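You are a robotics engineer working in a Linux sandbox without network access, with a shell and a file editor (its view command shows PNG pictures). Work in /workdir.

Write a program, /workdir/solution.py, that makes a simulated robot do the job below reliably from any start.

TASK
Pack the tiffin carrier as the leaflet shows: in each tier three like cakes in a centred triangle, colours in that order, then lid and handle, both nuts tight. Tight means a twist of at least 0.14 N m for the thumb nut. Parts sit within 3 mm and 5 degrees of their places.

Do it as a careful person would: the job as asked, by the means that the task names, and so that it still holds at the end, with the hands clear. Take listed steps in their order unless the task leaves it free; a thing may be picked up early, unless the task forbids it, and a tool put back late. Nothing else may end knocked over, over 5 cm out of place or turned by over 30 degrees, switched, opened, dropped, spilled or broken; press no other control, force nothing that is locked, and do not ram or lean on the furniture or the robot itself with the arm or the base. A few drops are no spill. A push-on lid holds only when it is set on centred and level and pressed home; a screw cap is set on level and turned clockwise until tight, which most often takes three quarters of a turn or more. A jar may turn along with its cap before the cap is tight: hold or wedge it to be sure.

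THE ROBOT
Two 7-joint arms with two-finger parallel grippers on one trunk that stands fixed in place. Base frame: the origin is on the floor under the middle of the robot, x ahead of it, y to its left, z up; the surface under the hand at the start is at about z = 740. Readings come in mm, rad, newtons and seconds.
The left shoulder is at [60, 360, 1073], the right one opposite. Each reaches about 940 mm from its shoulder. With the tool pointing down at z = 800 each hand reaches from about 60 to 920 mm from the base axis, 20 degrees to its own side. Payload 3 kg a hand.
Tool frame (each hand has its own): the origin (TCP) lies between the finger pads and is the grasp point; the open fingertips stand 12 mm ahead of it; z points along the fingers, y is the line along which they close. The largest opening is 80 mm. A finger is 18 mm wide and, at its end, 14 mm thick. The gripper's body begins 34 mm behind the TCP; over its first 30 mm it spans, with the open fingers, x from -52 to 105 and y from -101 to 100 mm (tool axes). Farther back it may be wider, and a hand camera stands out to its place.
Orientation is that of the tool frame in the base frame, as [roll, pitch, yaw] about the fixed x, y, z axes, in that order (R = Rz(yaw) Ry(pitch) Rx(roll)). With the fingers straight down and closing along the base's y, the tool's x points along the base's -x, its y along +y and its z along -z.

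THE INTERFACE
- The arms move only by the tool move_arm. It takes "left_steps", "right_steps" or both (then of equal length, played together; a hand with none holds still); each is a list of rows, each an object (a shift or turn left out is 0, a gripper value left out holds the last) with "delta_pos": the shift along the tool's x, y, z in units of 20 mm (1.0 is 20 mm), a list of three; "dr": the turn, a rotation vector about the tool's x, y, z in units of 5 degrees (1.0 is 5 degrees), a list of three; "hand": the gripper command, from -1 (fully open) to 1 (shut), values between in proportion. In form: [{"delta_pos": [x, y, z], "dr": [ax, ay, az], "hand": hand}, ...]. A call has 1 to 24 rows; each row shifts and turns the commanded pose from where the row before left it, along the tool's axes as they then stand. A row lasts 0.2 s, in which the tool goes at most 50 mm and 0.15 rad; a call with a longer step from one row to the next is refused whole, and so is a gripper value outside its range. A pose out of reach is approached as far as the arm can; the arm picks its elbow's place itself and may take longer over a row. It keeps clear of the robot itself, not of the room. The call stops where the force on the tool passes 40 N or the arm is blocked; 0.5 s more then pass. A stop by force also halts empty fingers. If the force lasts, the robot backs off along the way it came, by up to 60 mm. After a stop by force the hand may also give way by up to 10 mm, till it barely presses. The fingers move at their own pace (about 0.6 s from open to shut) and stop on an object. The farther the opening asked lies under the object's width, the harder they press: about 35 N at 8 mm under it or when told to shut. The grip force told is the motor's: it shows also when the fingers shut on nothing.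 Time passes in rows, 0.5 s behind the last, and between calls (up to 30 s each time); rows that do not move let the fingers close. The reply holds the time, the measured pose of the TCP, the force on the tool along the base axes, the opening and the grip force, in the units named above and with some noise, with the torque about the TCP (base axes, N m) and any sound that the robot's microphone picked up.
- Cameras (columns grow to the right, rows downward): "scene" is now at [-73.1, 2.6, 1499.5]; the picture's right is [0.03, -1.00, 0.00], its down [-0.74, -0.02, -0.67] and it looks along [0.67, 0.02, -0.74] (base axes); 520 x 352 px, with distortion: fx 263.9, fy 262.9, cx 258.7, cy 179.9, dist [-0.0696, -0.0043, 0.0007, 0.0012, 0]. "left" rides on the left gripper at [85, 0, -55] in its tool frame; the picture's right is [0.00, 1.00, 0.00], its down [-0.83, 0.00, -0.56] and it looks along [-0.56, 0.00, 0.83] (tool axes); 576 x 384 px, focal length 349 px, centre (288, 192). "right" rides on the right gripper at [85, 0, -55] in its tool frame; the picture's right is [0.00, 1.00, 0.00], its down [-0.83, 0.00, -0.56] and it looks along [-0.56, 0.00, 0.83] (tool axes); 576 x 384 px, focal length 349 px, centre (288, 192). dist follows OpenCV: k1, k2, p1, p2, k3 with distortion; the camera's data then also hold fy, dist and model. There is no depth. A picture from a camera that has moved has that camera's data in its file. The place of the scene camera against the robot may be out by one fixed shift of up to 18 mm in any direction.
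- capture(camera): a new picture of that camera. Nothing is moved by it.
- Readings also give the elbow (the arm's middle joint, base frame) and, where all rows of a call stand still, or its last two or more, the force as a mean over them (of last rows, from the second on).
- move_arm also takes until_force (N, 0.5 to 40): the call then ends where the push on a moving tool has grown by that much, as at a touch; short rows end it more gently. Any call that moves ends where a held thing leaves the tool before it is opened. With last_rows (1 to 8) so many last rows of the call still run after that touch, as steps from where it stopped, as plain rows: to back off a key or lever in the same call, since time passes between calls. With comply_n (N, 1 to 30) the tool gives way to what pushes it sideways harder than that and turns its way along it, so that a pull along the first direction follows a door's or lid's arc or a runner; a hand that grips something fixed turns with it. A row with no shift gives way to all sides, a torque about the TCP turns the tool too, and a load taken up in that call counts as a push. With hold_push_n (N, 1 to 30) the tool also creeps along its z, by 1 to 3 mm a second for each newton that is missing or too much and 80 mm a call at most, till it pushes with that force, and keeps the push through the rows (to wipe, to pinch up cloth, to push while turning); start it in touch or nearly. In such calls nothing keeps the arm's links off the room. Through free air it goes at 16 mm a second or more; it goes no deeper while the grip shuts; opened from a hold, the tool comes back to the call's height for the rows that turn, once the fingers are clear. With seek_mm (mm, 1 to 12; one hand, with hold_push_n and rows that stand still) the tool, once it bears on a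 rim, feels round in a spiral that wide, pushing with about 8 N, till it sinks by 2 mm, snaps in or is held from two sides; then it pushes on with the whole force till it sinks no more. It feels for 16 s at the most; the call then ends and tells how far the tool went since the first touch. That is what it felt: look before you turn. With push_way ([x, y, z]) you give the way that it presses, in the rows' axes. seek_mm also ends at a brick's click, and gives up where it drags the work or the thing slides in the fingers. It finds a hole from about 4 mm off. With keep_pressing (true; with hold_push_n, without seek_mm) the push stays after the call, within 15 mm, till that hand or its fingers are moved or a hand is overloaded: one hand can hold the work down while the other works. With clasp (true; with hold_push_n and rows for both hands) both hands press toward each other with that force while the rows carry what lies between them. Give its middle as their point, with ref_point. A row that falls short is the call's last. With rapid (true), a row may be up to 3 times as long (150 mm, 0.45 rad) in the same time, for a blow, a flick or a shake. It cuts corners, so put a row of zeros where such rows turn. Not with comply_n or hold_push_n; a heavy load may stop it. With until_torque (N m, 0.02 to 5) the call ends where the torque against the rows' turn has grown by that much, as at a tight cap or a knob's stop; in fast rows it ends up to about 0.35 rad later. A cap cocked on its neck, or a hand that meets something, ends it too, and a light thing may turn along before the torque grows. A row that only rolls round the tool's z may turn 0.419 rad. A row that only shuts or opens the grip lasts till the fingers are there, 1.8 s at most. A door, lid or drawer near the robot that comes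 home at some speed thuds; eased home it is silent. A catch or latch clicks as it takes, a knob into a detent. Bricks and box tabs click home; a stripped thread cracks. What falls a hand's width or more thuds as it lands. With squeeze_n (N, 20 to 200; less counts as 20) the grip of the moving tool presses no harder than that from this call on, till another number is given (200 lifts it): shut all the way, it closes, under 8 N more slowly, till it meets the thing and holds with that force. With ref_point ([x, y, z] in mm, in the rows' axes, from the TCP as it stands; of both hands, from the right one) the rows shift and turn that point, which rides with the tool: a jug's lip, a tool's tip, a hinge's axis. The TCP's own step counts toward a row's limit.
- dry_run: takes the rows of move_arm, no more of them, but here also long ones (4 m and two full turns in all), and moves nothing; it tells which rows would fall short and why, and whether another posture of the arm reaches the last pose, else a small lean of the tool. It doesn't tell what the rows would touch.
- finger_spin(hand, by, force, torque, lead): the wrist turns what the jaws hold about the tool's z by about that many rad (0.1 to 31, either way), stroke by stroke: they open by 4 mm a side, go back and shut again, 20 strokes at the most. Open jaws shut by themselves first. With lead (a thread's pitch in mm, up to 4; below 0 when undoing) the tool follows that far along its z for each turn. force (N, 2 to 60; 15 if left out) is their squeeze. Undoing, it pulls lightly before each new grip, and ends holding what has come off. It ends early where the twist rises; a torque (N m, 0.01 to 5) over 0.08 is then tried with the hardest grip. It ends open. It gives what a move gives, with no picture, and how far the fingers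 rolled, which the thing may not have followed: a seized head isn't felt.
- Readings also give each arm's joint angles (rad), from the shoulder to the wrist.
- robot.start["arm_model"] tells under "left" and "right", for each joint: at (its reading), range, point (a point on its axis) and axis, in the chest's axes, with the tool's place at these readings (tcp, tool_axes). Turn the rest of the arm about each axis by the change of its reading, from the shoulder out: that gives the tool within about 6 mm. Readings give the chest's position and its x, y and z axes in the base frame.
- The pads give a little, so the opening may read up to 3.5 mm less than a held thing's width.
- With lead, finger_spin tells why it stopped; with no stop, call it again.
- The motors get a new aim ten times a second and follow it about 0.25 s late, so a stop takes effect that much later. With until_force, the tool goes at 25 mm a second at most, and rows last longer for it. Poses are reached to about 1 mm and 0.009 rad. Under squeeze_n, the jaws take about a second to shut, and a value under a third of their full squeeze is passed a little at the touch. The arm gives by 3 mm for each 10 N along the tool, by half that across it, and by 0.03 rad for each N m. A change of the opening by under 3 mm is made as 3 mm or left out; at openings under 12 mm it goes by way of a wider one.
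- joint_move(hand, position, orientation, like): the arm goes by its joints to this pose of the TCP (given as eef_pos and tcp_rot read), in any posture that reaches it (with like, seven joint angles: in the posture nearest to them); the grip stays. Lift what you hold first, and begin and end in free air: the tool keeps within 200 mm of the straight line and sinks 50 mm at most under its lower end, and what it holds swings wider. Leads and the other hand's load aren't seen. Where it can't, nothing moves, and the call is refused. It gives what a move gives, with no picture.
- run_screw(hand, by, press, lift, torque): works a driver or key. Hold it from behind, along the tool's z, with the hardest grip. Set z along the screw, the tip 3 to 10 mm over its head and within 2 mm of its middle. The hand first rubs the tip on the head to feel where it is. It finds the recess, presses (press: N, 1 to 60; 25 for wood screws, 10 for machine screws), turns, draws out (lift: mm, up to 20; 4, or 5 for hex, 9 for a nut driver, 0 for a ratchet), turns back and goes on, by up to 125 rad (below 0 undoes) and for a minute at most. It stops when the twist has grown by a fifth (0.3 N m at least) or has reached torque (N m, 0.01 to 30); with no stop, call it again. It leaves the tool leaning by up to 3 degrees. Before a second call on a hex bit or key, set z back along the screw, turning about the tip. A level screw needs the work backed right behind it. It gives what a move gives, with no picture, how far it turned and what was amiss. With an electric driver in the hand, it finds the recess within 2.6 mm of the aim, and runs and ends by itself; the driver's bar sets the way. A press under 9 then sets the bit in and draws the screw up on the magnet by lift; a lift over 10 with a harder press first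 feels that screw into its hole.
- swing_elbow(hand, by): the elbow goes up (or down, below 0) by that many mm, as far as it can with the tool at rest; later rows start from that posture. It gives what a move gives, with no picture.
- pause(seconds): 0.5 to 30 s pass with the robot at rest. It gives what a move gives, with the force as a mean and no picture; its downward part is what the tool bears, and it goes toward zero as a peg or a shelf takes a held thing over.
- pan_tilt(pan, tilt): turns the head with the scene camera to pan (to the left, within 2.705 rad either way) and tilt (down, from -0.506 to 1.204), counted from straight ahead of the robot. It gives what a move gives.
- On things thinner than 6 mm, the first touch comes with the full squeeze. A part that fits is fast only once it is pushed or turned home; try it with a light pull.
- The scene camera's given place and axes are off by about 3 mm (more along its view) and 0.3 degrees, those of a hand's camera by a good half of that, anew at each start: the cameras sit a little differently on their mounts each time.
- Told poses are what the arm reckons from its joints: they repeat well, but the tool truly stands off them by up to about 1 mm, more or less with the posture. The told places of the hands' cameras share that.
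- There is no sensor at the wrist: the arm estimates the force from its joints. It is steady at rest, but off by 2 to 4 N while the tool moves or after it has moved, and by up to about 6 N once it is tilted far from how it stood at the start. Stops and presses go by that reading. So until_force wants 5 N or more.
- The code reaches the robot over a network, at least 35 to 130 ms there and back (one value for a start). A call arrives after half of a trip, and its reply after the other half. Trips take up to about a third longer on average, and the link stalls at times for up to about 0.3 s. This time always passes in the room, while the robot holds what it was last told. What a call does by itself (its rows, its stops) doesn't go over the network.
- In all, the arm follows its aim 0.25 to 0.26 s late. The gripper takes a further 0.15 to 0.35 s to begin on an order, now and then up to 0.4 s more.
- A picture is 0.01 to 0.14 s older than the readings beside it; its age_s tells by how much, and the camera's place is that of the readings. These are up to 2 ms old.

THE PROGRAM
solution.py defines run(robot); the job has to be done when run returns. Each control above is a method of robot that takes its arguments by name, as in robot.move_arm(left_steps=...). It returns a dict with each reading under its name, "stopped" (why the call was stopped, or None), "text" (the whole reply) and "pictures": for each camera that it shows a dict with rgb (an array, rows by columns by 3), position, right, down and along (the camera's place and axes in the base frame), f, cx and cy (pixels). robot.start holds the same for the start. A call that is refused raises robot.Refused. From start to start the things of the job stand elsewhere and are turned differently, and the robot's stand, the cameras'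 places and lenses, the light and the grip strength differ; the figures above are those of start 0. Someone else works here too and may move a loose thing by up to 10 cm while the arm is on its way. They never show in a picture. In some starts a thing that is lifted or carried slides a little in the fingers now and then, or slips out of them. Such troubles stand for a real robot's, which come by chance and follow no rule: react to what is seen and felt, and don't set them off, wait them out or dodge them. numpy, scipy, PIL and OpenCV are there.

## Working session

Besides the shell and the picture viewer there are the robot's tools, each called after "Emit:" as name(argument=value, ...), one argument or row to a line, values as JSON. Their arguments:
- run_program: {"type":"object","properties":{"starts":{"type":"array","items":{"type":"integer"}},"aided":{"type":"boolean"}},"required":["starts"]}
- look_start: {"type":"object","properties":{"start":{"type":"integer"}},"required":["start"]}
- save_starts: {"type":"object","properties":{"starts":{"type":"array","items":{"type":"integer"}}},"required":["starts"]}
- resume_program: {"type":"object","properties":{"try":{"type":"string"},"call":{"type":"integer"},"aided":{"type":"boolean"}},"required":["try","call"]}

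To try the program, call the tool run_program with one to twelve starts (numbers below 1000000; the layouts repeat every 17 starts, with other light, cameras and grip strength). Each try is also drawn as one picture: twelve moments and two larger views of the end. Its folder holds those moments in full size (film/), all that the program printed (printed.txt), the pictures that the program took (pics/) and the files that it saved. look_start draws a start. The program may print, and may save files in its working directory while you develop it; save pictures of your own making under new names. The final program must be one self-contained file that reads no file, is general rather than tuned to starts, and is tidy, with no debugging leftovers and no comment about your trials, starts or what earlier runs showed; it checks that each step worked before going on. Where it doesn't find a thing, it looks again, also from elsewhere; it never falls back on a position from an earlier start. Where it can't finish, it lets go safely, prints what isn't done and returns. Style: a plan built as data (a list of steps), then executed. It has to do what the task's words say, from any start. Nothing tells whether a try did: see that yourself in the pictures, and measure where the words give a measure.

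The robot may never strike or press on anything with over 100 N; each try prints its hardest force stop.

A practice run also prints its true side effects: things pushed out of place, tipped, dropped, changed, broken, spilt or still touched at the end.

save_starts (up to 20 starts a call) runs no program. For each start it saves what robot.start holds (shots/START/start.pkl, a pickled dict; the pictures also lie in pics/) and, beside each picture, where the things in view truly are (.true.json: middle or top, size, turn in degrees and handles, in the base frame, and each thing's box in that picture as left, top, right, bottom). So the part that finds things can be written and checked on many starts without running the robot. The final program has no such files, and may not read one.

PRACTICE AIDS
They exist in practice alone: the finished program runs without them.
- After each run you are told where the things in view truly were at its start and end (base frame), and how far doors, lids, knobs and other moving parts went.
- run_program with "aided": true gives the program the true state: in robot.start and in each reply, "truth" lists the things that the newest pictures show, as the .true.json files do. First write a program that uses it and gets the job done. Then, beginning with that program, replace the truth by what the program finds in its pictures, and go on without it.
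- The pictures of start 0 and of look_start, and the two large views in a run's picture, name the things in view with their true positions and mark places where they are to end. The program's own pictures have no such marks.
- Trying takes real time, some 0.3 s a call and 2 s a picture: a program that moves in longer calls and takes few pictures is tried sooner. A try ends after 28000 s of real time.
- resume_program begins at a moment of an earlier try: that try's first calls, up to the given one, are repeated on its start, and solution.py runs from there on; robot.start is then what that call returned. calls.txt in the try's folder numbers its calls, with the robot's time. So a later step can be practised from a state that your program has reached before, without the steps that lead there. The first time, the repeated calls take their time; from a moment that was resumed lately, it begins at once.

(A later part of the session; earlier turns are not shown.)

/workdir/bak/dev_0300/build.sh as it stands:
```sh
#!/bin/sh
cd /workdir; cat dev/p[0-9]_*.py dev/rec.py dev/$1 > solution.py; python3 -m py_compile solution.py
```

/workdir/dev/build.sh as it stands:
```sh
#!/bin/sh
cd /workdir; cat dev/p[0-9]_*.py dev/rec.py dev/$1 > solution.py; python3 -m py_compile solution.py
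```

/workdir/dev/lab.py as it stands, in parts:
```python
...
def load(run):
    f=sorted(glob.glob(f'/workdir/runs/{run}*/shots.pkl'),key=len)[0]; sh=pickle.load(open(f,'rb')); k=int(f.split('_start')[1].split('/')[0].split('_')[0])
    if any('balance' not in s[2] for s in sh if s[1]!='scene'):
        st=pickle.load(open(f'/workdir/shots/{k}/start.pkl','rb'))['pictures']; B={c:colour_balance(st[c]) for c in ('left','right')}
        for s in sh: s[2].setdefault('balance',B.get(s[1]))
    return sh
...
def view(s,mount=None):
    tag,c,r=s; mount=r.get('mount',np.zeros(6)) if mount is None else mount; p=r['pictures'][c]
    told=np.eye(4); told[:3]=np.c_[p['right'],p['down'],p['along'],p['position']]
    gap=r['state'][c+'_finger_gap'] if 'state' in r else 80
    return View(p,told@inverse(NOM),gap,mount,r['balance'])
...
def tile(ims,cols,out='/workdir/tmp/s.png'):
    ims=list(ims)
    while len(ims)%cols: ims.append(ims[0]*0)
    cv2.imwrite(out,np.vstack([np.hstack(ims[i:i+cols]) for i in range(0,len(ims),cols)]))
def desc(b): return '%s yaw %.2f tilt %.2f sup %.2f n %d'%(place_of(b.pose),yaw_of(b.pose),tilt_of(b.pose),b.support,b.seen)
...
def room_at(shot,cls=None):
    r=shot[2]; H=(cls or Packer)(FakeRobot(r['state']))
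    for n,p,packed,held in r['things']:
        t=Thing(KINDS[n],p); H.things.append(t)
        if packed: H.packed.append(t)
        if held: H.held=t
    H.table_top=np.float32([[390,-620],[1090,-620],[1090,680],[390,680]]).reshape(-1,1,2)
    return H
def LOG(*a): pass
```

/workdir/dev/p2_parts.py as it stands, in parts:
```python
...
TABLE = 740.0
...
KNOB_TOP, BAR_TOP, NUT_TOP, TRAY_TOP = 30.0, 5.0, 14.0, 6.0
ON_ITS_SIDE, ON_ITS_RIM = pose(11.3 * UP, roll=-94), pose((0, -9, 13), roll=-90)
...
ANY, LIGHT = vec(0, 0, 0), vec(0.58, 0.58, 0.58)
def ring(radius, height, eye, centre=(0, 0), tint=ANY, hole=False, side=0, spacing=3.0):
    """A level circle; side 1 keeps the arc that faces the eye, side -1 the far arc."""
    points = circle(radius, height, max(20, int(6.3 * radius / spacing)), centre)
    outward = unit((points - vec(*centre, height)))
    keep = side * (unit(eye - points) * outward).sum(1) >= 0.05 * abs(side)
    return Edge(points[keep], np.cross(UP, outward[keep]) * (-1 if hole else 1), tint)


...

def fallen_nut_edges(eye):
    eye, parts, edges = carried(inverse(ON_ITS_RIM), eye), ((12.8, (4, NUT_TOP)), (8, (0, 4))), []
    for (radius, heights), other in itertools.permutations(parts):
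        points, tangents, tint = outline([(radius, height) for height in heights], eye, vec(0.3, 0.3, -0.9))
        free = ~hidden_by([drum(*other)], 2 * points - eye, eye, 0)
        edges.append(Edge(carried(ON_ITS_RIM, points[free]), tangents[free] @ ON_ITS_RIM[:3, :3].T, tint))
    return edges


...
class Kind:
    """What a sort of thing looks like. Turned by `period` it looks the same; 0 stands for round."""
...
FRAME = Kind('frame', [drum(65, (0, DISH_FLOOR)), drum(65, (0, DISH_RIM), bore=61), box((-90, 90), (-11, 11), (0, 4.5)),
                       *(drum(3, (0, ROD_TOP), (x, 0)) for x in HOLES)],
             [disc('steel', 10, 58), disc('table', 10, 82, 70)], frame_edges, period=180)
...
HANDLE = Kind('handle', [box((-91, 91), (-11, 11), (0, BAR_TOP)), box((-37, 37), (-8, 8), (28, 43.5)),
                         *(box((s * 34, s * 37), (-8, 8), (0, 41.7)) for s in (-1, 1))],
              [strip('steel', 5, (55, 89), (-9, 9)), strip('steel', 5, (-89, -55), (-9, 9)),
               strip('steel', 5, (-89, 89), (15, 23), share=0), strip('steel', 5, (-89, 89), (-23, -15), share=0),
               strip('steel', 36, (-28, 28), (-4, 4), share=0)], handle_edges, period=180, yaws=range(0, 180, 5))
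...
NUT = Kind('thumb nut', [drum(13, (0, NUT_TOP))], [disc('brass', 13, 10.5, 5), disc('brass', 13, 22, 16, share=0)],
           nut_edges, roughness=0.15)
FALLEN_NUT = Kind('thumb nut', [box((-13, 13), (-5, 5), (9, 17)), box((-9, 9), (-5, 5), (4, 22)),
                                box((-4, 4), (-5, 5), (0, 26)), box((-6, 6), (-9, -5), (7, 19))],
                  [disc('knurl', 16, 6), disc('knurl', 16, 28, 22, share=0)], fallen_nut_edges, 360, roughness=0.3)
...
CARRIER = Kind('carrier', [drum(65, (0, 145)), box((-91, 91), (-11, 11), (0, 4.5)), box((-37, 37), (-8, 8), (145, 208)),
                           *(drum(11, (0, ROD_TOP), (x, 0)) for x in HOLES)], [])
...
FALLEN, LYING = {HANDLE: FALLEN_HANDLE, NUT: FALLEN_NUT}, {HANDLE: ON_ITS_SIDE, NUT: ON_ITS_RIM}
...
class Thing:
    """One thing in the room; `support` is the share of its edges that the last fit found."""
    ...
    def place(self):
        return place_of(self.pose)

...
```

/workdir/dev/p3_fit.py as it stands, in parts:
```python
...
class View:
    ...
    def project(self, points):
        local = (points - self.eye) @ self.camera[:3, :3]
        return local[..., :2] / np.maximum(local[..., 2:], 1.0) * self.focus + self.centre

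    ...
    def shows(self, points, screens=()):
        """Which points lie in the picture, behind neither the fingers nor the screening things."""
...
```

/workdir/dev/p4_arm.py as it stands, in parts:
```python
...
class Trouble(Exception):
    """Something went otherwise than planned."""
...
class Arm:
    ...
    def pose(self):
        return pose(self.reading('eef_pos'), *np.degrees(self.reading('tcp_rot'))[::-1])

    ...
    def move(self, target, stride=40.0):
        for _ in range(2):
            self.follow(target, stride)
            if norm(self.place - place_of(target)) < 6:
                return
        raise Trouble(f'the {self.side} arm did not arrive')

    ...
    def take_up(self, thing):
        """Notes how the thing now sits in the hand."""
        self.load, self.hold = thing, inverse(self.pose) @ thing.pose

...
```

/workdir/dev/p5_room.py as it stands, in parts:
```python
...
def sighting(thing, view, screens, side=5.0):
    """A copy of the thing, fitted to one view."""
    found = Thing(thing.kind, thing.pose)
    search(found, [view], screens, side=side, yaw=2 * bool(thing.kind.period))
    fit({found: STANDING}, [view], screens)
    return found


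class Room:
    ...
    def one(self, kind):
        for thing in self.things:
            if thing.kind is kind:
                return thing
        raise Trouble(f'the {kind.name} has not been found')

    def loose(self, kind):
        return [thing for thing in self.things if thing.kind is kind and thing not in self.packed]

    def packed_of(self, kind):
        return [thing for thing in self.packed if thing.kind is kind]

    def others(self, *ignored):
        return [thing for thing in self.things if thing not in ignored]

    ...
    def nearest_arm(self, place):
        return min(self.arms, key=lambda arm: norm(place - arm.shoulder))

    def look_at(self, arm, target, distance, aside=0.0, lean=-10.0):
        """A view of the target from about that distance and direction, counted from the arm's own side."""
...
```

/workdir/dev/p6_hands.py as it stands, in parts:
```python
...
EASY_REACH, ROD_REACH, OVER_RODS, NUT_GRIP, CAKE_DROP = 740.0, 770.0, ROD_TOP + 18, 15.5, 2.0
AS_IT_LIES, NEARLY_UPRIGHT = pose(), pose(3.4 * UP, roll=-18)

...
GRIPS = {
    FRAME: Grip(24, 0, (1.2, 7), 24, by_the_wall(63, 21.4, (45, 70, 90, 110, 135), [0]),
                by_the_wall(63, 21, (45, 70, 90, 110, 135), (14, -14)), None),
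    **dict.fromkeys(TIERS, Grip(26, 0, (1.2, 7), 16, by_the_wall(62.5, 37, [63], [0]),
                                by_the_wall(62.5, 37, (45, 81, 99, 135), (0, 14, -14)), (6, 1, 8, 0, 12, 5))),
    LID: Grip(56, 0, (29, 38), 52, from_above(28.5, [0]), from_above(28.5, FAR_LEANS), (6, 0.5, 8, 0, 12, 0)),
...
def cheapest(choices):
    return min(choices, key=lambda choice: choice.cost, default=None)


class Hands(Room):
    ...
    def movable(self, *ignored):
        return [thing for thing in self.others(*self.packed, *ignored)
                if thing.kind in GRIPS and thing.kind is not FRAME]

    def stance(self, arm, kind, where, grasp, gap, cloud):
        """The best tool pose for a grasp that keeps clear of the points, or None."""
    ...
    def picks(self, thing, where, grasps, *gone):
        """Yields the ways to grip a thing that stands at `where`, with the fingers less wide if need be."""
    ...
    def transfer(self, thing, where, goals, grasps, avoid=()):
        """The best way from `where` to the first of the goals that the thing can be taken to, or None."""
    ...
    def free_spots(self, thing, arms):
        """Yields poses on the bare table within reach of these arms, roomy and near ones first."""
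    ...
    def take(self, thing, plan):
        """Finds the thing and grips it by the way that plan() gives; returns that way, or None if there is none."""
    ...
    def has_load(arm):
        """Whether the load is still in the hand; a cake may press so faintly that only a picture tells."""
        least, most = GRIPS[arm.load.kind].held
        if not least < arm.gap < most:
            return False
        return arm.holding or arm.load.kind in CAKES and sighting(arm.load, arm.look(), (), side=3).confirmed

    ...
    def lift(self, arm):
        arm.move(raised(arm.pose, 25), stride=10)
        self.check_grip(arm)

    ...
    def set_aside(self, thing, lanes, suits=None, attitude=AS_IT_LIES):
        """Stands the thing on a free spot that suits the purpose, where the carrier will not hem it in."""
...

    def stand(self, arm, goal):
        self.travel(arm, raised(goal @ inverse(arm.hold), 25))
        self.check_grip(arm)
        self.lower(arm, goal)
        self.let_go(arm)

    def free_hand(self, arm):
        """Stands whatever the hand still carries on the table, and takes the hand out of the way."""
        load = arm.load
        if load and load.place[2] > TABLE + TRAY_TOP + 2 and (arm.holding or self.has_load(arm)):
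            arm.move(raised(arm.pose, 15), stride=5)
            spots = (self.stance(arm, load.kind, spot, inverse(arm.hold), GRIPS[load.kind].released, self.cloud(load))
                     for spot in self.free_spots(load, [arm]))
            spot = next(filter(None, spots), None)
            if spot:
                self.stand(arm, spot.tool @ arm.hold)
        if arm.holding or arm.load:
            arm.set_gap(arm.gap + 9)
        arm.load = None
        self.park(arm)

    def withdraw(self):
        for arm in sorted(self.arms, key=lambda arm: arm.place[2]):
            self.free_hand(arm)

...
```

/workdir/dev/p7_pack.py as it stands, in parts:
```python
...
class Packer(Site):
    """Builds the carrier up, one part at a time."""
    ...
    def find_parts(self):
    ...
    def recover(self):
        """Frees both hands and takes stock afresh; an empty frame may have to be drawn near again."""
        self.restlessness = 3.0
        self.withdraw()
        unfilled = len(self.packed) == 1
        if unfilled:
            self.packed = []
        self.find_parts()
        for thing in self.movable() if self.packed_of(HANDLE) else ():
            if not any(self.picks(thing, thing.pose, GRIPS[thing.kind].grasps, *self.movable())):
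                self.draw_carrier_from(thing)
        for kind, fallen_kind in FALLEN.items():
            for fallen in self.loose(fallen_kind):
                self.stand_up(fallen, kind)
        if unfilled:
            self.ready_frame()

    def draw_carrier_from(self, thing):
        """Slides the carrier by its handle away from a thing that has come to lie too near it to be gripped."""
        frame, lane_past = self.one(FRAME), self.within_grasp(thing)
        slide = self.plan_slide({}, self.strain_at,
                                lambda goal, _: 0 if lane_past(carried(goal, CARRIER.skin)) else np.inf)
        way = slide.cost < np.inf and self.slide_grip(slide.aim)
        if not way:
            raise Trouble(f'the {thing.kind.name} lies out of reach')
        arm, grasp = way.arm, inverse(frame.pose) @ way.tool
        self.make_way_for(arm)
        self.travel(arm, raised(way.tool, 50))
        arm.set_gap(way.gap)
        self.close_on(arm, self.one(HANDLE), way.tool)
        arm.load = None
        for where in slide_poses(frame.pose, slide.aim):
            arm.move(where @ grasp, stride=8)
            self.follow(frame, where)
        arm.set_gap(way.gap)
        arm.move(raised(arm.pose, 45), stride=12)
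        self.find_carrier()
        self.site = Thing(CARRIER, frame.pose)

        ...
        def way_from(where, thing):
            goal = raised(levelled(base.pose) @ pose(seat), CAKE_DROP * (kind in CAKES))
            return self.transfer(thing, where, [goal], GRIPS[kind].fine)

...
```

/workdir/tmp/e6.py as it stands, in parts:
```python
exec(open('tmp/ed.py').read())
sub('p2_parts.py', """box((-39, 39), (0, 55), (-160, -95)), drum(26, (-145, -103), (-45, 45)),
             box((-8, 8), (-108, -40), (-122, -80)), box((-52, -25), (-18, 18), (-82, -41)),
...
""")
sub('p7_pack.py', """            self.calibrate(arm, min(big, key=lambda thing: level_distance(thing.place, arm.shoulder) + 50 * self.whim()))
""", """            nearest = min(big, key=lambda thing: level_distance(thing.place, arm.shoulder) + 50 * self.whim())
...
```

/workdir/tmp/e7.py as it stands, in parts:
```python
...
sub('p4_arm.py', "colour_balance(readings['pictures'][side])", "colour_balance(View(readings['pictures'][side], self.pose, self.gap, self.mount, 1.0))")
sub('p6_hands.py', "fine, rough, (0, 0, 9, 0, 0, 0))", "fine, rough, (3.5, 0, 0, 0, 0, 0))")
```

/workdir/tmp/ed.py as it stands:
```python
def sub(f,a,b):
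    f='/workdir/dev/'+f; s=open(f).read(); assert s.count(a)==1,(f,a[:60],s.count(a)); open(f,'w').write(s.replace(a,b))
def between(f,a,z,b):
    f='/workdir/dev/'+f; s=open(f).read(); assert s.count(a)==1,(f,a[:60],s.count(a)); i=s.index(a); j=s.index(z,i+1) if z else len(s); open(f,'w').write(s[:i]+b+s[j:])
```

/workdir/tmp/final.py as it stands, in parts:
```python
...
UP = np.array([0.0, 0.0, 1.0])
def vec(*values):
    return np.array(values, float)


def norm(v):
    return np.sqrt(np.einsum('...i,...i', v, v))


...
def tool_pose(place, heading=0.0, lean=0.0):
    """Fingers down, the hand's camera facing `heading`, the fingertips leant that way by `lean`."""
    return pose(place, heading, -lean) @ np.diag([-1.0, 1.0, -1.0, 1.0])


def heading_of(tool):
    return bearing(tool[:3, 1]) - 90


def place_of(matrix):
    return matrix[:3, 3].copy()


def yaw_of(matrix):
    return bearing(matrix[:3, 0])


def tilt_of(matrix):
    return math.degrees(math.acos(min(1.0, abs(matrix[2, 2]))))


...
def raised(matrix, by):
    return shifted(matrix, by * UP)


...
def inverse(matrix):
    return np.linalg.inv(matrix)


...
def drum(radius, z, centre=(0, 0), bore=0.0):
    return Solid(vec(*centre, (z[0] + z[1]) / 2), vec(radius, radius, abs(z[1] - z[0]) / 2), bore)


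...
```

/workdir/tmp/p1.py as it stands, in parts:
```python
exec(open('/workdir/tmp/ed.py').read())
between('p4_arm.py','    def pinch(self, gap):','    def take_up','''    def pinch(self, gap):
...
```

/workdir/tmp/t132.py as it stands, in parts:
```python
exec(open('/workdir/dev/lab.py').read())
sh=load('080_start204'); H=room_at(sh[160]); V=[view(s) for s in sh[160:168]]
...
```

```bash
cd /workdir && cat > tmp/t133.py <<'E'
exec(open('/workdir/dev/lab.py').read())
sh=load(sys.argv[1]); ims=[]; p=vec(*eval(sys.argv[3]))[None]
for i in eval(sys.argv[2]):
    v=view(sh[i])
    if v.shows(p)[0]:
        u=v.project(p)[0]; im=np.clip(v.rgb[...,::-1],0,255).astype(np.uint8); z=300/45*norm(p[0]-v.eye)/349
        M=np.array([[z,0,150-z*u[0]],[0,z,150-z*u[1]]]); c=cv2.warpAffine(im,M,(300,300),flags=cv2.INTER_CUBIC)[::-1,::-1].copy()
        cv2.putText(c,str(i),(5,25),0,.8,(0,255,255),2); ims.append(c)
tile(ims,min(5,len(ims)))
E
python3 tmp/t133.py 082_start204 "range(0,32)" "(466,518,748)"
```

```text
(no output)
```

View /workdir/tmp/s.png

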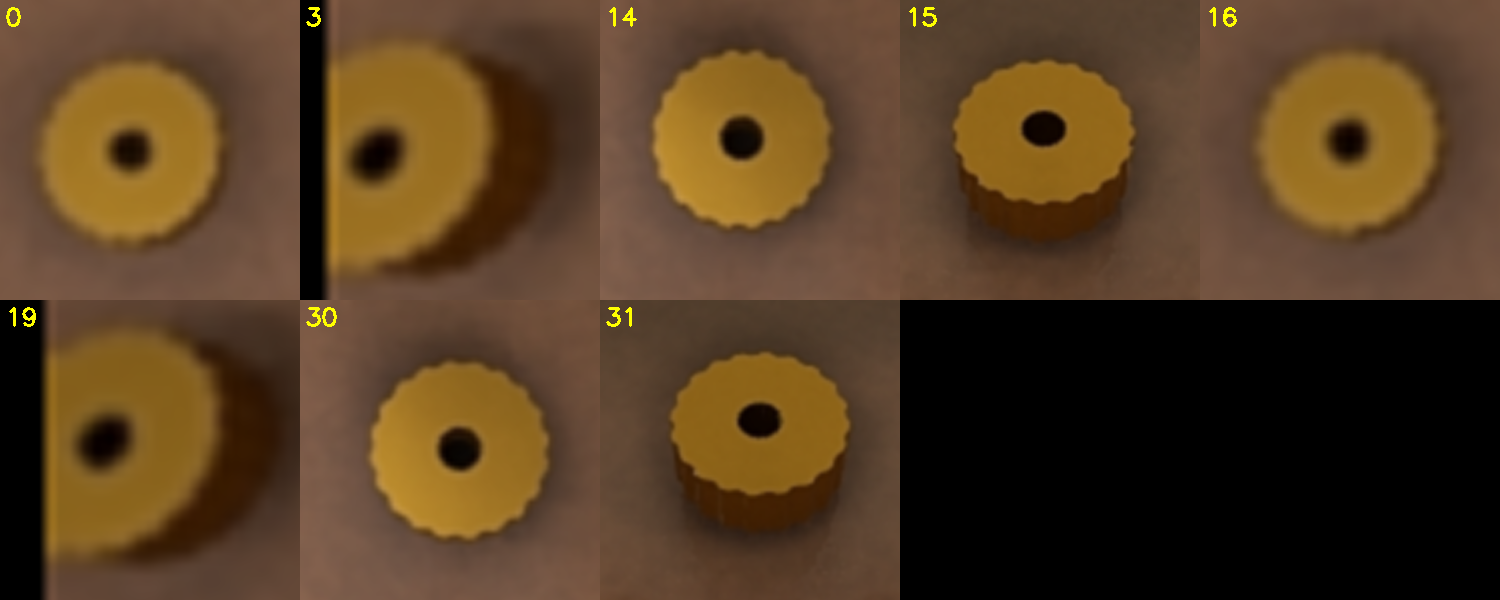

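```bash
cd /workdir && python3 dev/mkresume.py 080_start204 159 12 13 r; cat >> dev/resume.py <<'E'

_su = Packer.stand_up
def _flip(self, fallen, kind):
    global NEARLY_UPRIGHT
    keep, grip = NEARLY_UPRIGHT, GRIPS[FALLEN_NUT]
    NEARLY_UPRIGHT = pose(17.3 * UP, roll=-162)
    GRIPS[FALLEN_NUT] = grip._replace(fine=[tool_pose((0, -5.4, 18.4), -90, -46), tool_pose((0, -3, 20), 90, 24)])
    try: _su(self, fallen, kind); Packer.stand_up = _su; print('flipped')
    finally: NEARLY_UPRIGHT, GRIPS[FALLEN_NUT] = keep, grip
Packer.stand_up = _flip
E
sh dev/build.sh resume.py
```

```text
(no output)
```

Emit:
resume_program(
  try="080_start204",
  call=750,
)

```text
start 204: the program ran to its end; ended at 2671 s after 644 calls; force stops 0; side effects: none; picture: runs/083_start204/film.png
truly, at the start (base frame, mm): tiffin frame middle [643.0, 101.0, 830.0], turned -92.0 degrees; tiffin tier middle [695.0, 310.0, 763.0], turned -78.0 degrees; ang ku cake middle [422.0, 40.0, 751.0], turned -162.0 degrees; ang ku cake middle [785.0, -260.0, 751.0], turned -114.0 degrees; ang ku cake middle [414.0, -215.0, 751.0], turned -58.0 degrees; tiffin tier middle [718.0, -113.0, 763.0], turned -94.0 degrees; pandan cup cake middle [573.0, -229.0, 757.0], turned -112.0 degrees; pandan cup cake middle [417.0, -132.0, 751.0], turned 4.0 degrees; pandan cup cake middle [685.0, -339.0, 751.0], turned 87.0 degrees; tiffin tier middle [828.0, 552.0, 763.0], turned -171.0 degrees; apam cake middle [416.0, 145.0, 753.0], turned 149.0 degrees; apam cake middle [717.0, -273.0, 753.0], turned 84.0 degrees; apam cake middle [537.0, -60.0, 759.0], turned -111.0 degrees; tiffin lid middle [493.0, 315.0, 755.0], turned -117.0 degrees; tiffin handle middle [503.0, 95.0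, 762.0], turned -110.0 degrees; thumb nut middle [859.0, 350.0, 747.0], turned 42.0 degrees
truly, at the end (base frame, mm): tiffin frame middle [661.0, 67.0, 830.0], turned -92.0 degrees; tiffin tier middle [662.0, 67.0, 771.0], turned -92.0 degrees; tiffin tier middle [662.0, 68.0, 813.0], turned -92.0 degrees; tiffin tier middle [662.0, 68.0, 855.0], turned 88.0 degrees; tiffin lid middle [662.0, 68.0, 889.0], turned -139.0 degrees; tiffin handle middle [663.0, 65.0, 926.0], turned -92.0 degrees; thumb nut middle [606.0, 172.0, 753.0], turned -86.0 degrees; kuih board middle [525.0, -185.0, 743.0], turned -90.0 degrees; leaflet middle [941.0, 9.0, 873.0], turned -92.0 degrees
recover: there is no way to fetch the thumb nut
recover: there is no way to fetch the thumb nut
recover: there is no way to fetch the thumb nut
recover: there is no way to fetch the thumb nut
recover: there is no way to fetch the thumb nut
recover: there is no way to fetch the thumb nut
recover: there is no way to fetch the thumb nut
recover: there is no way to fetch the thumb nut
recover: there is no way to fetch the thumb nut
recover: there is no way to fetch the thumb nut
False
second thumb nut: no thumb nut stands ready
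second thumb nut: there is no way to fetch the thumb nut
second thumb nut: there is no way to fetch the thumb nut
second thumb nut: there is no way to fetch the thumb nut
second thumb nut: there is no way to fetch the thumb nut
second thumb nut: there is no way to fetch the thumb nut
second thumb nut: there is no way to fetch the thumb nut
second thumb nut: there is no way to fetch the thumb nut
second thumb nut: there is no way to fetch the thumb nut
second thumb nut: there is no way to fetch the thumb nut
second thumb nut False
```

```bash
cd /workdir && sed -i 's/pose(17.3 \* UP, roll=-162)/pose(20.5 * UP, roll=-162)/' dev/resume.py && sh dev/build.sh resume.py && cat > tmp/t134.py <<'E'
exec(open('/workdir/dev/lab.py').read())
sh=load('083_start204'); H=room_at(sh[26]); 
n=[t for t in H.loose(NUT)][0]; f=Thing(FALLEN_NUT,n.pose); H.things=[*H.others(n),f]; H.site=Thing(CARRIER,H.one(FRAME).pose)
for name,att,fine in (('real',NEARLY_UPRIGHT,GRIPS[FALLEN_NUT].fine),('flip',pose(20.5*UP,roll=-162),[tool_pose((0, -5.4, 18.4), -90, -46), tool_pose((0, -3, 20), 90, 24)])):
    print(name,[(p.arm.side,round(p.cost),round(tilt_of(p.tool))) for p in H.picks(f,f.pose,fine)])
    w=H.transfer(f,f.pose,(s@att@inverse(ON_ITS_RIM) for s in itertools.islice(H.free_spots(f,H.arms[:1]),40)),fine,[H.site.skin]); print(w and place_of(w.goal))
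E
python3 tmp/t134.py
```

```text
real [('right', 39, 46)]
[575.11 261.03 747.94]
flip []
None
```

```bash
cd /workdir && cat >> tmp/t134.py <<'E'
G=GRIPS[FALLEN_NUT]
print([(p.arm.side,round(p.cost),round(tilt_of(p.tool)),round(heading_of(p.tool))) for p in H.picks(f,f.pose,G.grasps)])
print([(p.arm.side,round(p.cost),round(tilt_of(p.tool)),round(heading_of(p.tool))) for p in H.picks(f,f.pose,G.rough)])
for i in (11,15,26): print(i,[ (t.kind.name,t.place.round(),round(yaw_of(t.pose))) for t in room_at(sh[i]).things if t.kind in (NUT,FRAME)])
E
python3 tmp/t134.py; head -12 runs/083_start204/notes.txt | cut -c1-160
```

```text
real [('right', 39, 46)]
[575.11 261.03 747.94]
flip []
None
[('right', 39, 46, -176)]
[]
11 [('frame', array([646., 106., 740.]), -93), ('thumb nut', array([646., 182., 909.]), -92), ('thumb nut', array([603., 173., 740.]), 94)]
15 [('frame', array([665.,  67., 740.]), -92), ('thumb nut', array([664., 143., 909.]), -91), ('thumb nut', array([603., 173., 740.]), 94)]
26 [('frame', array([661.,  68., 740.]), -92), ('thumb nut', array([664., 143., 909.]), -91), ('thumb nut', array([604., 173., 740.]), 94)]
[11] 1604s l carrier gap 79.8 grip 0.1 Fz 0.1 frame [645.8  105.88 740.12] yaw -93.0  tilt 0.1 sup 0.79/82
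        lid [643.47 104.79 873.68] yaw -94.0  tilt 0.1 sup 0.93/269
        handle [644.01 105.15 903.38] yaw -92.6  tilt 0.1 sup 0.96/488
[15] 1641s l carrier gap 80.1 grip 0.0 Fz 0.0 frame [661.43  68.08 740.22] yaw -91.7  tilt 0.1 sup 0.85/146
        lid [663.11  69.29 873.76] yaw -93.3  tilt 0.1 sup 0.92/264
        handle [663.5   66.27 903.38] yaw -92.0  tilt 0.4 sup 0.95/441
TROUBLE 1646.8 there is no way to fetch the thumb nut
[28] 1697s l carrier gap 80.1 grip 0.1 Fz 0.2 frame [663.16  67.04 740.22] yaw -91.3  tilt 0.2 sup 0.75/111
        lid [663.17  69.09 873.77] yaw -93.3  tilt 0.1 sup 0.92/263
        handle [663.59  66.08 903.36] yaw -92.0  tilt 0.5 sup 0.94/435
TROUBLE 1703.0 there is no way to fetch the thumb nut
[41] 1755s l carrier gap 80.1 grip 0.0 Fz 1.3 frame [661.47  68.1  740.26] yaw -91.8  tilt 0.2 sup 0.87/147
```

```bash
cd /workdir && python3 dev/mkresume.py 080_start204 159 12 13 r; cat >> dev/resume.py <<'E'

_su = Packer.stand_up
keep, grip = NEARLY_UPRIGHT, GRIPS[FALLEN_NUT]
NEARLY_UPRIGHT = pose(20.5 * UP, roll=-162)
GRIPS[FALLEN_NUT] = grip._replace(fine=[tool_pose((0, -5.4, 18.4), -90, -46), tool_pose((0, -3, 20), 90, 24)])
TRIES = 4
def _flip(self, fallen, kind):
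    global NEARLY_UPRIGHT
    _su(self, fallen, kind); Packer.stand_up = _su; print('flipped')
    NEARLY_UPRIGHT, GRIPS[FALLEN_NUT] = keep, grip
Packer.stand_up = _flip
E
sh dev/build.sh resume.py
```

```text
(no output)
```

Emit:
resume_program(
  try="080_start204",
  call=750,
)

```text
start 204: the program ran to its end; ended at 2079 s after 292 calls; force stops 0; side effects: none; picture: runs/084_start204/film.png
truly, at the start (base frame, mm): tiffin frame middle [643.0, 101.0, 830.0], turned -92.0 degrees; tiffin tier middle [695.0, 310.0, 763.0], turned -78.0 degrees; ang ku cake middle [422.0, 40.0, 751.0], turned -162.0 degrees; ang ku cake middle [785.0, -260.0, 751.0], turned -114.0 degrees; ang ku cake middle [414.0, -215.0, 751.0], turned -58.0 degrees; tiffin tier middle [718.0, -113.0, 763.0], turned -94.0 degrees; pandan cup cake middle [573.0, -229.0, 757.0], turned -112.0 degrees; pandan cup cake middle [417.0, -132.0, 751.0], turned 4.0 degrees; pandan cup cake middle [685.0, -339.0, 751.0], turned 87.0 degrees; tiffin tier middle [828.0, 552.0, 763.0], turned -171.0 degrees; apam cake middle [416.0, 145.0, 753.0], turned 149.0 degrees; apam cake middle [717.0, -273.0, 753.0], turned 84.0 degrees; apam cake middle [537.0, -60.0, 759.0], turned -111.0 degrees; tiffin lid middle [493.0, 315.0, 755.0], turned -117.0 degrees; tiffin handle middle [503.0, 95.0, 762.0], turned -110.0 degrees; thumb nut middle [859.0, 350.0, 747.0], turned 42.0 degrees
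truly, at the end (base frame, mm): tiffin frame middle [681.0, 27.0, 830.0], turned -93.0 degrees; tiffin tier middle [681.0, 28.0, 771.0], turned -93.0 degrees; tiffin tier middle [682.0, 29.0, 813.0], turned -93.0 degrees; tiffin tier middle [682.0, 29.0, 855.0], turned 87.0 degrees; tiffin lid middle [682.0, 28.0, 889.0], turned -140.0 degrees; tiffin handle middle [683.0, 26.0, 926.0], turned -93.0 degrees; thumb nut middle [624.0, -84.0, 755.0], turned -141.0 degrees; thumb nut middle [685.0, 106.0, 917.0], turned 151.0 degrees; kuih board middle [525.0, -185.0, 743.0], turned -90.0 degrees; leaflet middle [941.0, 9.0, 873.0], turned -92.0 degrees
flipped
True
second thumb nut: the thumb nut cannot be made out in the hand
second thumb nut: the thumb nut cannot be made out in the hand
second thumb nut: the thumb nut cannot be made out in the hand
second thumb nut: the left arm stopped short: stopped in row 4 (left hand): the held thing left the tool; the commanded pose is now the measured one
second thumb nut False
```

```bash
cd /workdir && cut -c1-200 runs/084_start204/notes.txt | grep -A2 "under\|sight\|TROUBLE" | grep -v "^--" | head -70
```

```text
[18] 1685s l under gap 44.0 grip 0.1 Fz -0.4 thumb nut [604.16 171.97 740.  ] yaw 94.3 in hand [16.38 -0.75 66.1 ] tilt 0.0 sup 0.96/160
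        thumb nut [603.89 172.02 739.87] yaw 94.0 in hand [16.67 -0.69 66.16] tilt 0.0 sup 1.00/68
[18] 1692s l taken gap 25.5 grip 43.7 Fz 0.6 thumb nut [604.17 172.   740.  ] yaw 94.2 in hand [ 4.31  0.15 17.68] tilt 0.0 sup 0.96/160
[21] 1726s l under gap 43.7 grip 0.2 Fz -0.2 thumb nut [579.78 220.14 740.  ] yaw 94.9 in hand [26.28  0.58 65.68] tilt 0.0 sup 0.96/160
        thumb nut [579.79 219.9  739.69] yaw 94.9 in hand [26.4   0.82 65.97] tilt 0.0 sup 0.84/57
[21] 1732s l taken gap 25.5 grip 44.7 Fz -0.3 thumb nut [579.76 219.99 740.  ] yaw 94.9 in hand [ 5.9  -0.04 19.5 ] tilt 0.0 sup 0.96/160
[26] 1794s l under gap 44.0 grip 0.0 Fz 0.8 thumb nut [582.81 222.88 740.  ] yaw -0.0 in hand [-0.05 -0.33 65.8 ] tilt 0.0 sup 0.00/0
        thumb nut [581.7  224.02 739.04] yaw 0.0 in hand [ 1.53 -0.45 66.76] tilt 0.0 sup 0.78/59
[26] 1800s l taken gap 25.2 grip 44.2 Fz 0.6 thumb nut [582.68 223.11 740.  ] yaw 0.0 in hand [-0.17  0.05 16.  ] tilt 0.0 sup 0.00/0
[27] 1809s l sight gap 25.2 grip 44.0 Fz -0.5 thumb nut [677.95 -50.89 937.9 ] yaw -32.2 in hand [-0.17  0.05 16.  ] tilt 0.2 sup 0.00/0
        thumb nut [678.43 -49.14 939.34] yaw -32.2 in hand [ 1.5   0.76 14.55] tilt 1.1 sup 0.48/31
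        thumb nut [678.63 -54.91 933.02] yaw -30.8 in hand [-4.23  0.19 20.89] tilt 17.0 sup 0.43/28
TROUBLE 1808.8 the thumb nut cannot be made out in the hand
[39] 1890s l carrier gap 80.1 grip 0.0 Fz 0.8 frame [681.2   28.56 740.32] yaw -92.4  tilt 0.1 sup 0.90/155
        lid [682.96  29.64 873.42] yaw -93.9  tilt 0.1 sup 0.91/261
[43] 1907s l under gap 44.0 grip 0.1 Fz 1.1 thumb nut [480.06 119.89 740.  ] yaw -0.0 in hand [ 0.93  0.12 65.2 ] tilt 0.0 sup 0.94/214
        thumb nut [479.37 121.56 738.88] yaw 0.0 in hand [ 2.73  0.35 66.31] tilt 0.0 sup 0.76/58
[43] 1913s l taken gap 25.2 grip 43.8 Fz 0.9 thumb nut [480.15 120.23 740.  ] yaw 0.0 in hand [ 0.12  0.46 16.  ] tilt 0.0 sup 0.94/214
[44] 1922s l sight gap 25.2 grip 44.0 Fz -0.6 thumb nut [677.28 -51.06 937.8 ] yaw -32.1 in hand [ 0.12  0.46 16.  ] tilt 0.2 sup 0.94/214
        thumb nut [677.47 -49.15 938.7 ] yaw -32.1 in hand [ 2.05  0.57 15.11] tilt 1.1 sup 0.63/42
        thumb nut [676.36 -58.34 930.3 ] yaw -32.0 in hand [-7.24 -0.13 23.44] tilt 5.9 sup 0.52/33
[45] 1926s l sight gap 25.2 grip 43.9 Fz 1.3 thumb nut [680.74 -51.31 920.75] yaw -32.7 in hand [ 2.05  0.57 15.11] tilt 0.2 sup 0.94/214
        thumb nut [680.74 -49.93 921.69] yaw -32.7 in hand [ 3.44  0.51 14.21] tilt 0.1 sup 0.62/41
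        thumb nut [679.55 -55.53 915.47] yaw -32.4 in hand [-2.36 -0.43 20.28] tilt 8.8 sup 0.54/35
[46] 1933s l sight gap 25.2 grip 44.7 Fz -0.8 thumb nut [680.44 -49.69 934.79] yaw -32.7 in hand [ 3.44  0.51 14.21] tilt 0.5 sup 0.94/214
        thumb nut [680.84 -49.78 935.03] yaw -32.7 in hand [ 3.37  0.9  13.97] tilt 0.4 sup 0.64/44
        thumb nut [679.49 -56.   928.38] yaw -32.5 in hand [-3.09 -0.12 20.44] tilt 8.8 sup 0.52/34
[47] 1939s l sight gap 25.2 grip 44.0 Fz 0.9 thumb nut [680.28 -50.55 921.71] yaw -32.6 in hand [ 3.37  0.9  13.97] tilt 0.1 sup 0.94/214
        thumb nut [680.66 -50.34 921.81] yaw -32.6 in hand [ 3.6   1.27 13.87] tilt 0.2 sup 0.60/41
        thumb nut [681.13 -52.6  918.04] yaw -32.2 in hand [ 1.28  1.86 17.59] tilt 10.0 sup 0.57/38
[48] 1946s l sight gap 25.2 grip 43.8 Fz -1.0 thumb nut [680.34 -50.02 934.81] yaw -32.6 in hand [ 3.6   1.27 13.87] tilt 0.5 sup 0.94/214
        thumb nut [679.83 -49.39 935.07] yaw -32.6 in hand [ 4.22  0.73 13.62] tilt 0.5 sup 0.61/40
        thumb nut [680.11 -53.47 929.99] yaw -32.3 in hand [ 0.03  1.28 18.6 ] tilt 9.5 sup 0.52/35
[49] 1950s l sight gap 25.2 grip 44.4 Fz 0.1 thumb nut [679.84 -52.7  922.04] yaw -32.6 in hand [ 4.22  0.73 13.62] tilt 0.2 sup 0.94/214
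        thumb nut [680.  -52.6 921.8] yaw -32.6 in hand [ 4.32  0.88 13.87] tilt 0.6 sup 0.63/42
        thumb nut [680.35 -56.54 916.94] yaw -32.3 in hand [ 0.32  1.45 18.66] tilt 9.2 sup 0.57/38
[50] 1957s l sight gap 25.2 grip 44.4 Fz -0.6 thumb nut [679.62 -52.95 934.87] yaw -32.8 in hand [ 4.32  0.88 13.87] tilt 0.4 sup 0.94/214
        thumb nut [679.83 -53.19 934.98] yaw -32.8 in hand [ 4.1   1.1  13.75] tilt 0.2 sup 0.59/41
        thumb nut [680.16 -56.33 930.75] yaw -32.6 in hand [ 0.93  1.67 17.93] tilt 9.2 sup 0.54/36
TROUBLE 1956.8 the thumb nut cannot be made out in the hand
[62] 2030s l carrier gap 79.5 grip 0.0 Fz 1.3 frame [681.18  28.52 740.38] yaw -92.4  tilt 0.1 sup 0.89/150
        lid [682.97  29.56 873.69] yaw -93.9  tilt 0.1 sup 0.90/257
[67] 2061s l under gap 43.4 grip 0.1 Fz 0.9 thumb nut [482.09 115.64 740.  ] yaw 0.0 in hand [-0.37  0.06 65.1 ] tilt 0.0 sup 0.93/211
        thumb nut [482.14 117.26 738.9 ] yaw 0.0 in hand [ 1.21  0.39 66.21] tilt 0.0 sup 0.76/58
[67] 2067s l taken gap 24.4 grip 43.3 Fz 0.0 thumb nut [482.36 115.93 740.  ] yaw 0.0 in hand [-0.42 -0.29 15.7 ] tilt 0.1 sup 0.93/211
[68] 2075s l sight gap 24.4 grip 44.0 Fz -0.3 thumb nut [678.35 -50.32 938.6 ] yaw 7.9 in hand [-0.42 -0.29 15.7 ] tilt 0.4 sup 0.93/211
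        thumb nut [678.33 -50.46 937.21] yaw 7.8 in hand [-0.53 -0.36 17.09] tilt 0.3 sup 0.33/20
        thumb nut [680.96 -55.33 931.37] yaw 8.1 in hand [-5.96  0.59 22.95] tilt 13.2 sup 0.50/31
TROUBLE 2075.2 the thumb nut cannot be made out in the hand
TROUBLE 2079.4 the left arm stopped short: stopped in row 4 (left hand): the held thing left the tool; the commanded pose is now the measured one
```

```bash
cd /workdir && python3 tmp/t133.py 084_start204 "[22,25,26,28,29,30,31,32,33,34,35,36,37,38,39]" "(582.7,223,748)" && cp tmp/s.png tmp/s1.png && python3 tmp/t133.py 084_start204 "range(28,44)" "(480,120,748)" && python3 -c "
import cv2,numpy as np
a,b=cv2.imread('tmp/s1.png'),cv2.imread('tmp/s.png'); w=max(a.shape[1],b.shape[1])
p=lambda x:np.pad(x,((0,0),(0,w-x.shape[1]),(0,0)))
cv2.imwrite('tmp/s.png',np.vstack([p(a)[:300],p(b)]))"
```

```text
(no output)
```

View /workdir/tmp/s.png

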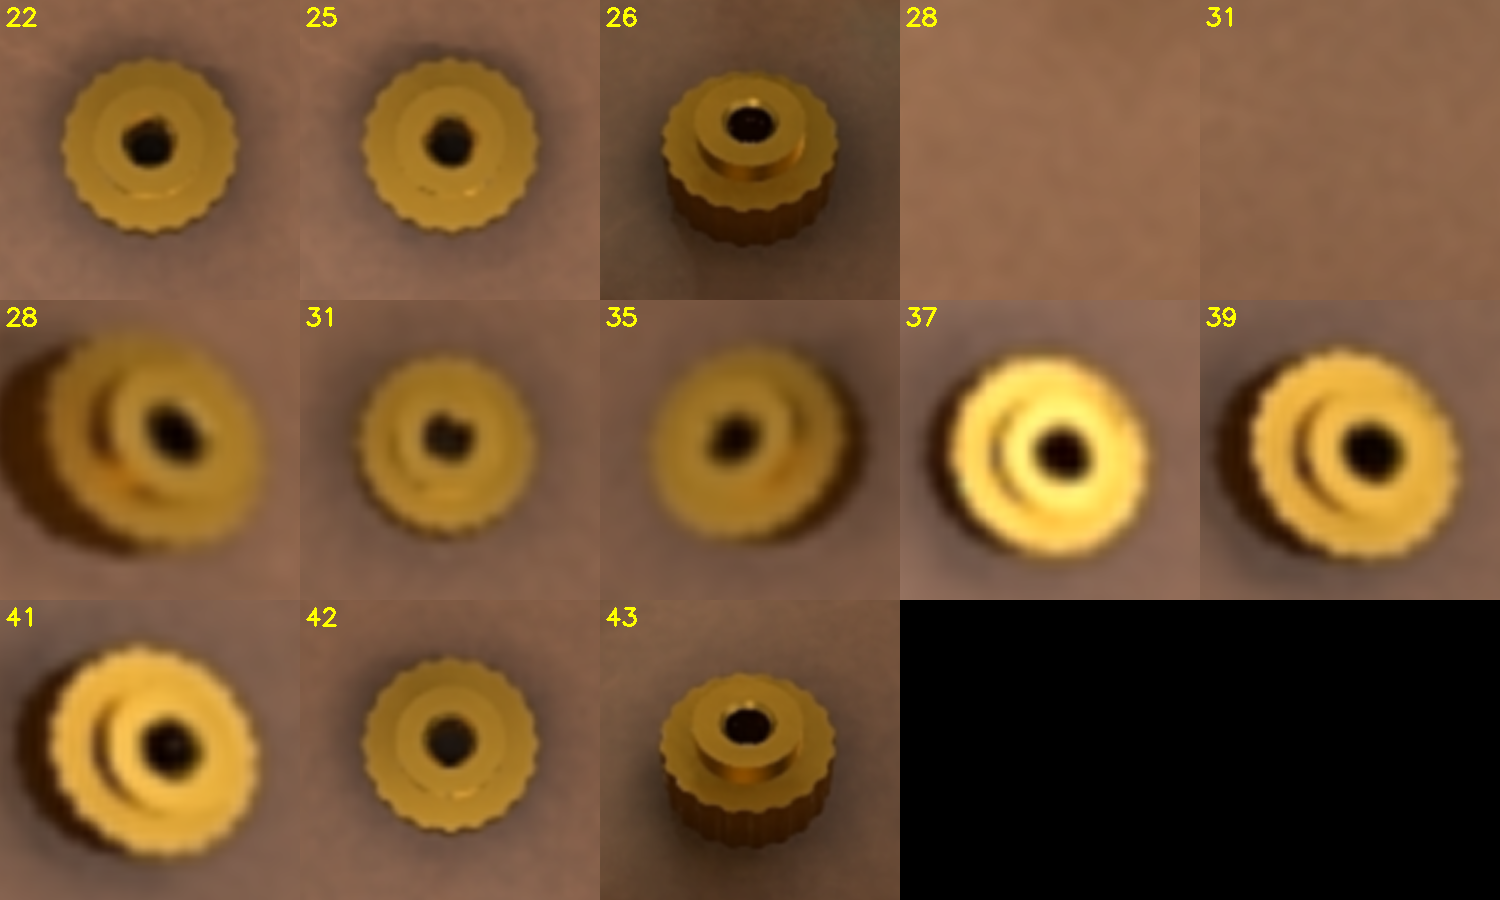

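```bash
cd /workdir && cat > tmp/e.py <<'E'
exec(open('/workdir/tmp/ed.py').read())
sub('p2_parts.py','''def fallen_nut_edges(eye):''','''def upturned_nut_edges(eye):
    return [ring(12.8, 10, eye, tint=vec(0.4, 0.8, -0.45), spacing=1.5),
            ring(8.0, NUT_TOP, eye, tint=LIGHT, side=1, spacing=1.5),
            ring(3.4, NUT_TOP, eye, tint=vec(0.7, 0.7, 0), hole=True, spacing=0.8)]


def fallen_nut_edges(eye):''')
sub('p2_parts.py','''FALLEN_NUT = Kind(''','''UPTURNED_NUT = Kind('thumb nut', [drum(13, (0, 10)), drum(8, (0, NUT_TOP))], [], upturned_nut_edges, roughness=0.15)
FALLEN_NUT = Kind(''')
sub('p6_hands.py','''    def stand(self, arm, goal):''','''    def lies_upturned(self, nut):
        view = self.look_at(self.nearest_arm(nut.place), nut.place + 10 * UP, 170, lean=0)
        upright, upturned = (sighting(Thing(kind, nut.pose), view, self.others(nut)) for kind in (NUT, UPTURNED_NUT))
        LOG('upturned?', self.arms[0], upright, upturned)  # DEV
        return upturned.confirmed and upturned.support > upright.support

    def turn_onto_rim(self, nut):
        """Tips a nut that lies upside down so far over that it drops onto its rim when let go."""
        way = self.take(nut, lambda: cheapest(self.picks(nut, nut.pose, [tool_pose((-1.5, 0, 17.3), 0, 27)])))
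        if not way:
            raise Trouble('the thumb nut cannot be turned over')
        upturned = pose(nut.place + NUT_TOP * UP, heading_of(way.tool) + 90, roll=180)
        nut.kind, nut.pose = FALLEN_NUT, upturned @ inverse(ON_ITS_RIM)
        way.arm.take_up(nut)
        self.lift(way.arm)
        self.stand_anywhere(way.arm, NEARLY_ON_RIM)

    def stand(self, arm, goal):''')
sub('p6_hands.py','AS_IT_LIES, NEARLY_UPRIGHT = pose(), pose(3.4 * UP, roll=-18)','AS_IT_LIES, NEARLY_UPRIGHT, NEARLY_ON_RIM = pose(), pose(3.4 * UP, roll=-18), pose(1.2 * UP, roll=-14)')
between('p6_hands.py','    def free_hand(self, arm):','        if arm.holding or arm.load:','''    def stand_anywhere(self, arm, attitude=AS_IT_LIES):
        """Stands the load on the best free spot that the hand can get down to, if there is one."""
        load, cloud = arm.load, self.cloud(arm.load)
        for spot in self.free_spots(load, [arm]):
            put = self.stance(arm, load.kind, spot @ attitude, inverse(arm.hold), GRIPS[load.kind].released, cloud)
            if put:
                self.stand(arm, put.tool @ arm.hold)
                return

    def free_hand(self, arm):
        """Stands whatever the hand still carries on the table, and takes the hand out of the way."""
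        if arm.load and arm.load.place[2] > TABLE + TRAY_TOP + 2 and (arm.holding or self.has_load(arm)):
            arm.move(raised(arm.pose, 15), stride=5)
            self.stand_anywhere(arm)
''')
sub('p7_pack.py','''        for kind, fallen_kind in FALLEN.items():''','''        for nut in filter(self.lies_upturned, self.loose(NUT)):
            self.turn_onto_rim(nut)
            self.withdraw()
            self.find_parts()
        for kind, fallen_kind in FALLEN.items():''')
E
python3 tmp/e.py; cat > tmp/t135.py <<'E'
exec(open('/workdir/dev/lab.py').read())
for run,L in (('084_start204',[(26,(582.7,223)),(43,(480,120)),(41,(480,120)),(39,(480,120)),(28,(480,120)),(42,(480,120))]),('082_start204',[(15,(465.5,519)),(14,(465.5,519)),(3,(465.5,519)),(31,(466.6,516.4))])):
    sh=load(run)
    for i,p in L:
        v=view(sh[i]); print(run,i,[desc(sighting(Thing(k,pose((*p,740))),v,())) for k in (NUT,UPTURNED_NUT)])
E
python3 tmp/t135.py; grep -n " 17[4-9][0-9]\.[0-9] s" runs/084_start204/calls.txt | tail -32 | tr '\n' ';'
```

```text
084_start204 26 ['[581.71 224.01 739.04] yaw 0.00 tilt 0.02 sup 0.76 n 58', '[583.   222.48 739.95] yaw 0.00 tilt 0.00 sup 0.98 n 91']
084_start204 43 ['[479.36 121.55 738.88] yaw 0.00 tilt 0.03 sup 0.76 n 58', '[480.42 119.78 739.78] yaw -0.00 tilt 0.00 sup 1.00 n 93']
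084_start204 41 ['[482.86 119.64 739.96] yaw -0.00 tilt 0.00 sup 0.88 n 67', '[480.67 120.14 740.  ] yaw -0.00 tilt 0.00 sup 1.00 n 94']
084_start204 39 ['[482.96 120.07 739.95] yaw -0.00 tilt 0.00 sup 0.86 n 65', '[480.74 120.57 739.99] yaw -0.00 tilt 0.00 sup 1.00 n 94']
084_start204 28 ['[480.45 123.56 739.94] yaw 0.00 tilt 0.01 sup 0.83 n 63', '[480.99 120.63 739.94] yaw 0.00 tilt 0.01 sup 1.00 n 94']
084_start204 42 ['[480.05 119.88 739.65] yaw 0.00 tilt 0.00 sup 0.96 n 73', '[480.52 119.86 739.97] yaw -0.00 tilt 0.00 sup 0.98 n 86']
082_start204 15 ['[465.42 518.96 740.08] yaw 0.00 tilt 0.00 sup 1.00 n 76', '[467.66 518.6  741.03] yaw 0.00 tilt 0.03 sup 0.61 n 57']
082_start204 14 ['[465.63 519.46 740.  ] yaw 0.00 tilt 0.00 sup 1.00 n 76', '[465.85 519.72 740.26] yaw -0.00 tilt 0.01 sup 0.91 n 79']
082_start204 3 ['[464.51 521.45 740.  ] yaw 0.00 tilt 0.00 sup 1.00 n 45', '[465.08 524.4  740.  ] yaw -0.00 tilt 0.00 sup 0.62 n 33']
082_start204 31 ['[466.58 516.34 740.08] yaw 0.00 tilt 0.00 sup 1.00 n 76', '[468.82 515.96 741.03] yaw 0.00 tilt 0.03 sup 0.60 n 56']
846:846 1740.0 s move_arm;847:847 1744.8 s move_arm;848:848 1746.2 s move_arm;849:849 1747.8 s move_arm;850:850 1748.9 s move_arm;851:851 1751.6 s move_arm;852:852 1753.0 s move_arm;853:853 1754.6 s move_arm;854:854 1755.7 s move_arm;855:855 1759.3 s move_arm;856:856 1762.5 s move_arm;857:857 1764.2 s move_arm;858:858 1764.3 s capture;859:859 1767.5 s move_arm;860:860 1771.3 s move_arm;861:861 1771.4 s capture;862:862 1775.1 s move_arm;863:863 1779.7 s move_arm;864:864 1780.7 s move_arm;865:865 1780.9 s capture;866:866 1785.6 s move_arm;867:867 1788.6 s move_arm;868:868 1788.7 s capture;869:869 1792.3 s move_arm;870:870 1793.8 s move_arm;871:871 1793.9 s capture;872:872 1795.4 s move_arm;873:873 1798.2 s move_arm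;
```

```bash
cd /workdir && cat > tmp/e.py <<'E'
exec(open('/workdir/tmp/ed.py').read())
between('p7_pack.py','        for thing in self.movable() if self.packed_of(HANDLE)','        for kind, fallen_kind','''        if self.packed_of(HANDLE):
            self.ready_nuts()
''')
sub('p7_pack.py','''    def draw_carrier_from(self, thing):''','''    def ready_nuts(self):
        """Sees to nuts that have come to lie too near the carrier to be gripped, or upside down."""
        for nut in self.movable():
            if not any(self.picks(nut, nut.pose, GRIPS[nut.kind].grasps, *self.movable())):
                self.draw_carrier_from(nut)
        for nut in filter(self.lies_upturned, self.loose(NUT)):
            self.turn_onto_rim(nut)
            self.withdraw()
            self.find_parts()

    def draw_carrier_from(self, thing):''')
sub('p7_pack.py','"""Slides the carrier by its handle away from a thing that has come to lie too near it to be gripped."""','"""Slides the carrier by its handle until a hand can get at the thing."""')
sub('p6_hands.py','''        way = self.take(nut, lambda: cheapest(self.picks(nut, nut.pose, [tool_pose((-1.5, 0, 17.3), 0, 27)])))
''','''        def way_from(where):
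            return cheapest(self.picks(nut, where, [tool_pose((-1.5, 0, 17.3), 0, 27)]))

        if not way_from(nut.pose):
            self.set_aside(nut, {}, suits=way_from)
        way = self.take(nut, lambda: way_from(nut.pose))
''')
E
python3 tmp/e.py; python3 dev/mkresume.py 084_start204 22 12 13 r; sh dev/build.sh resume.py
```

```text
(no output)
```

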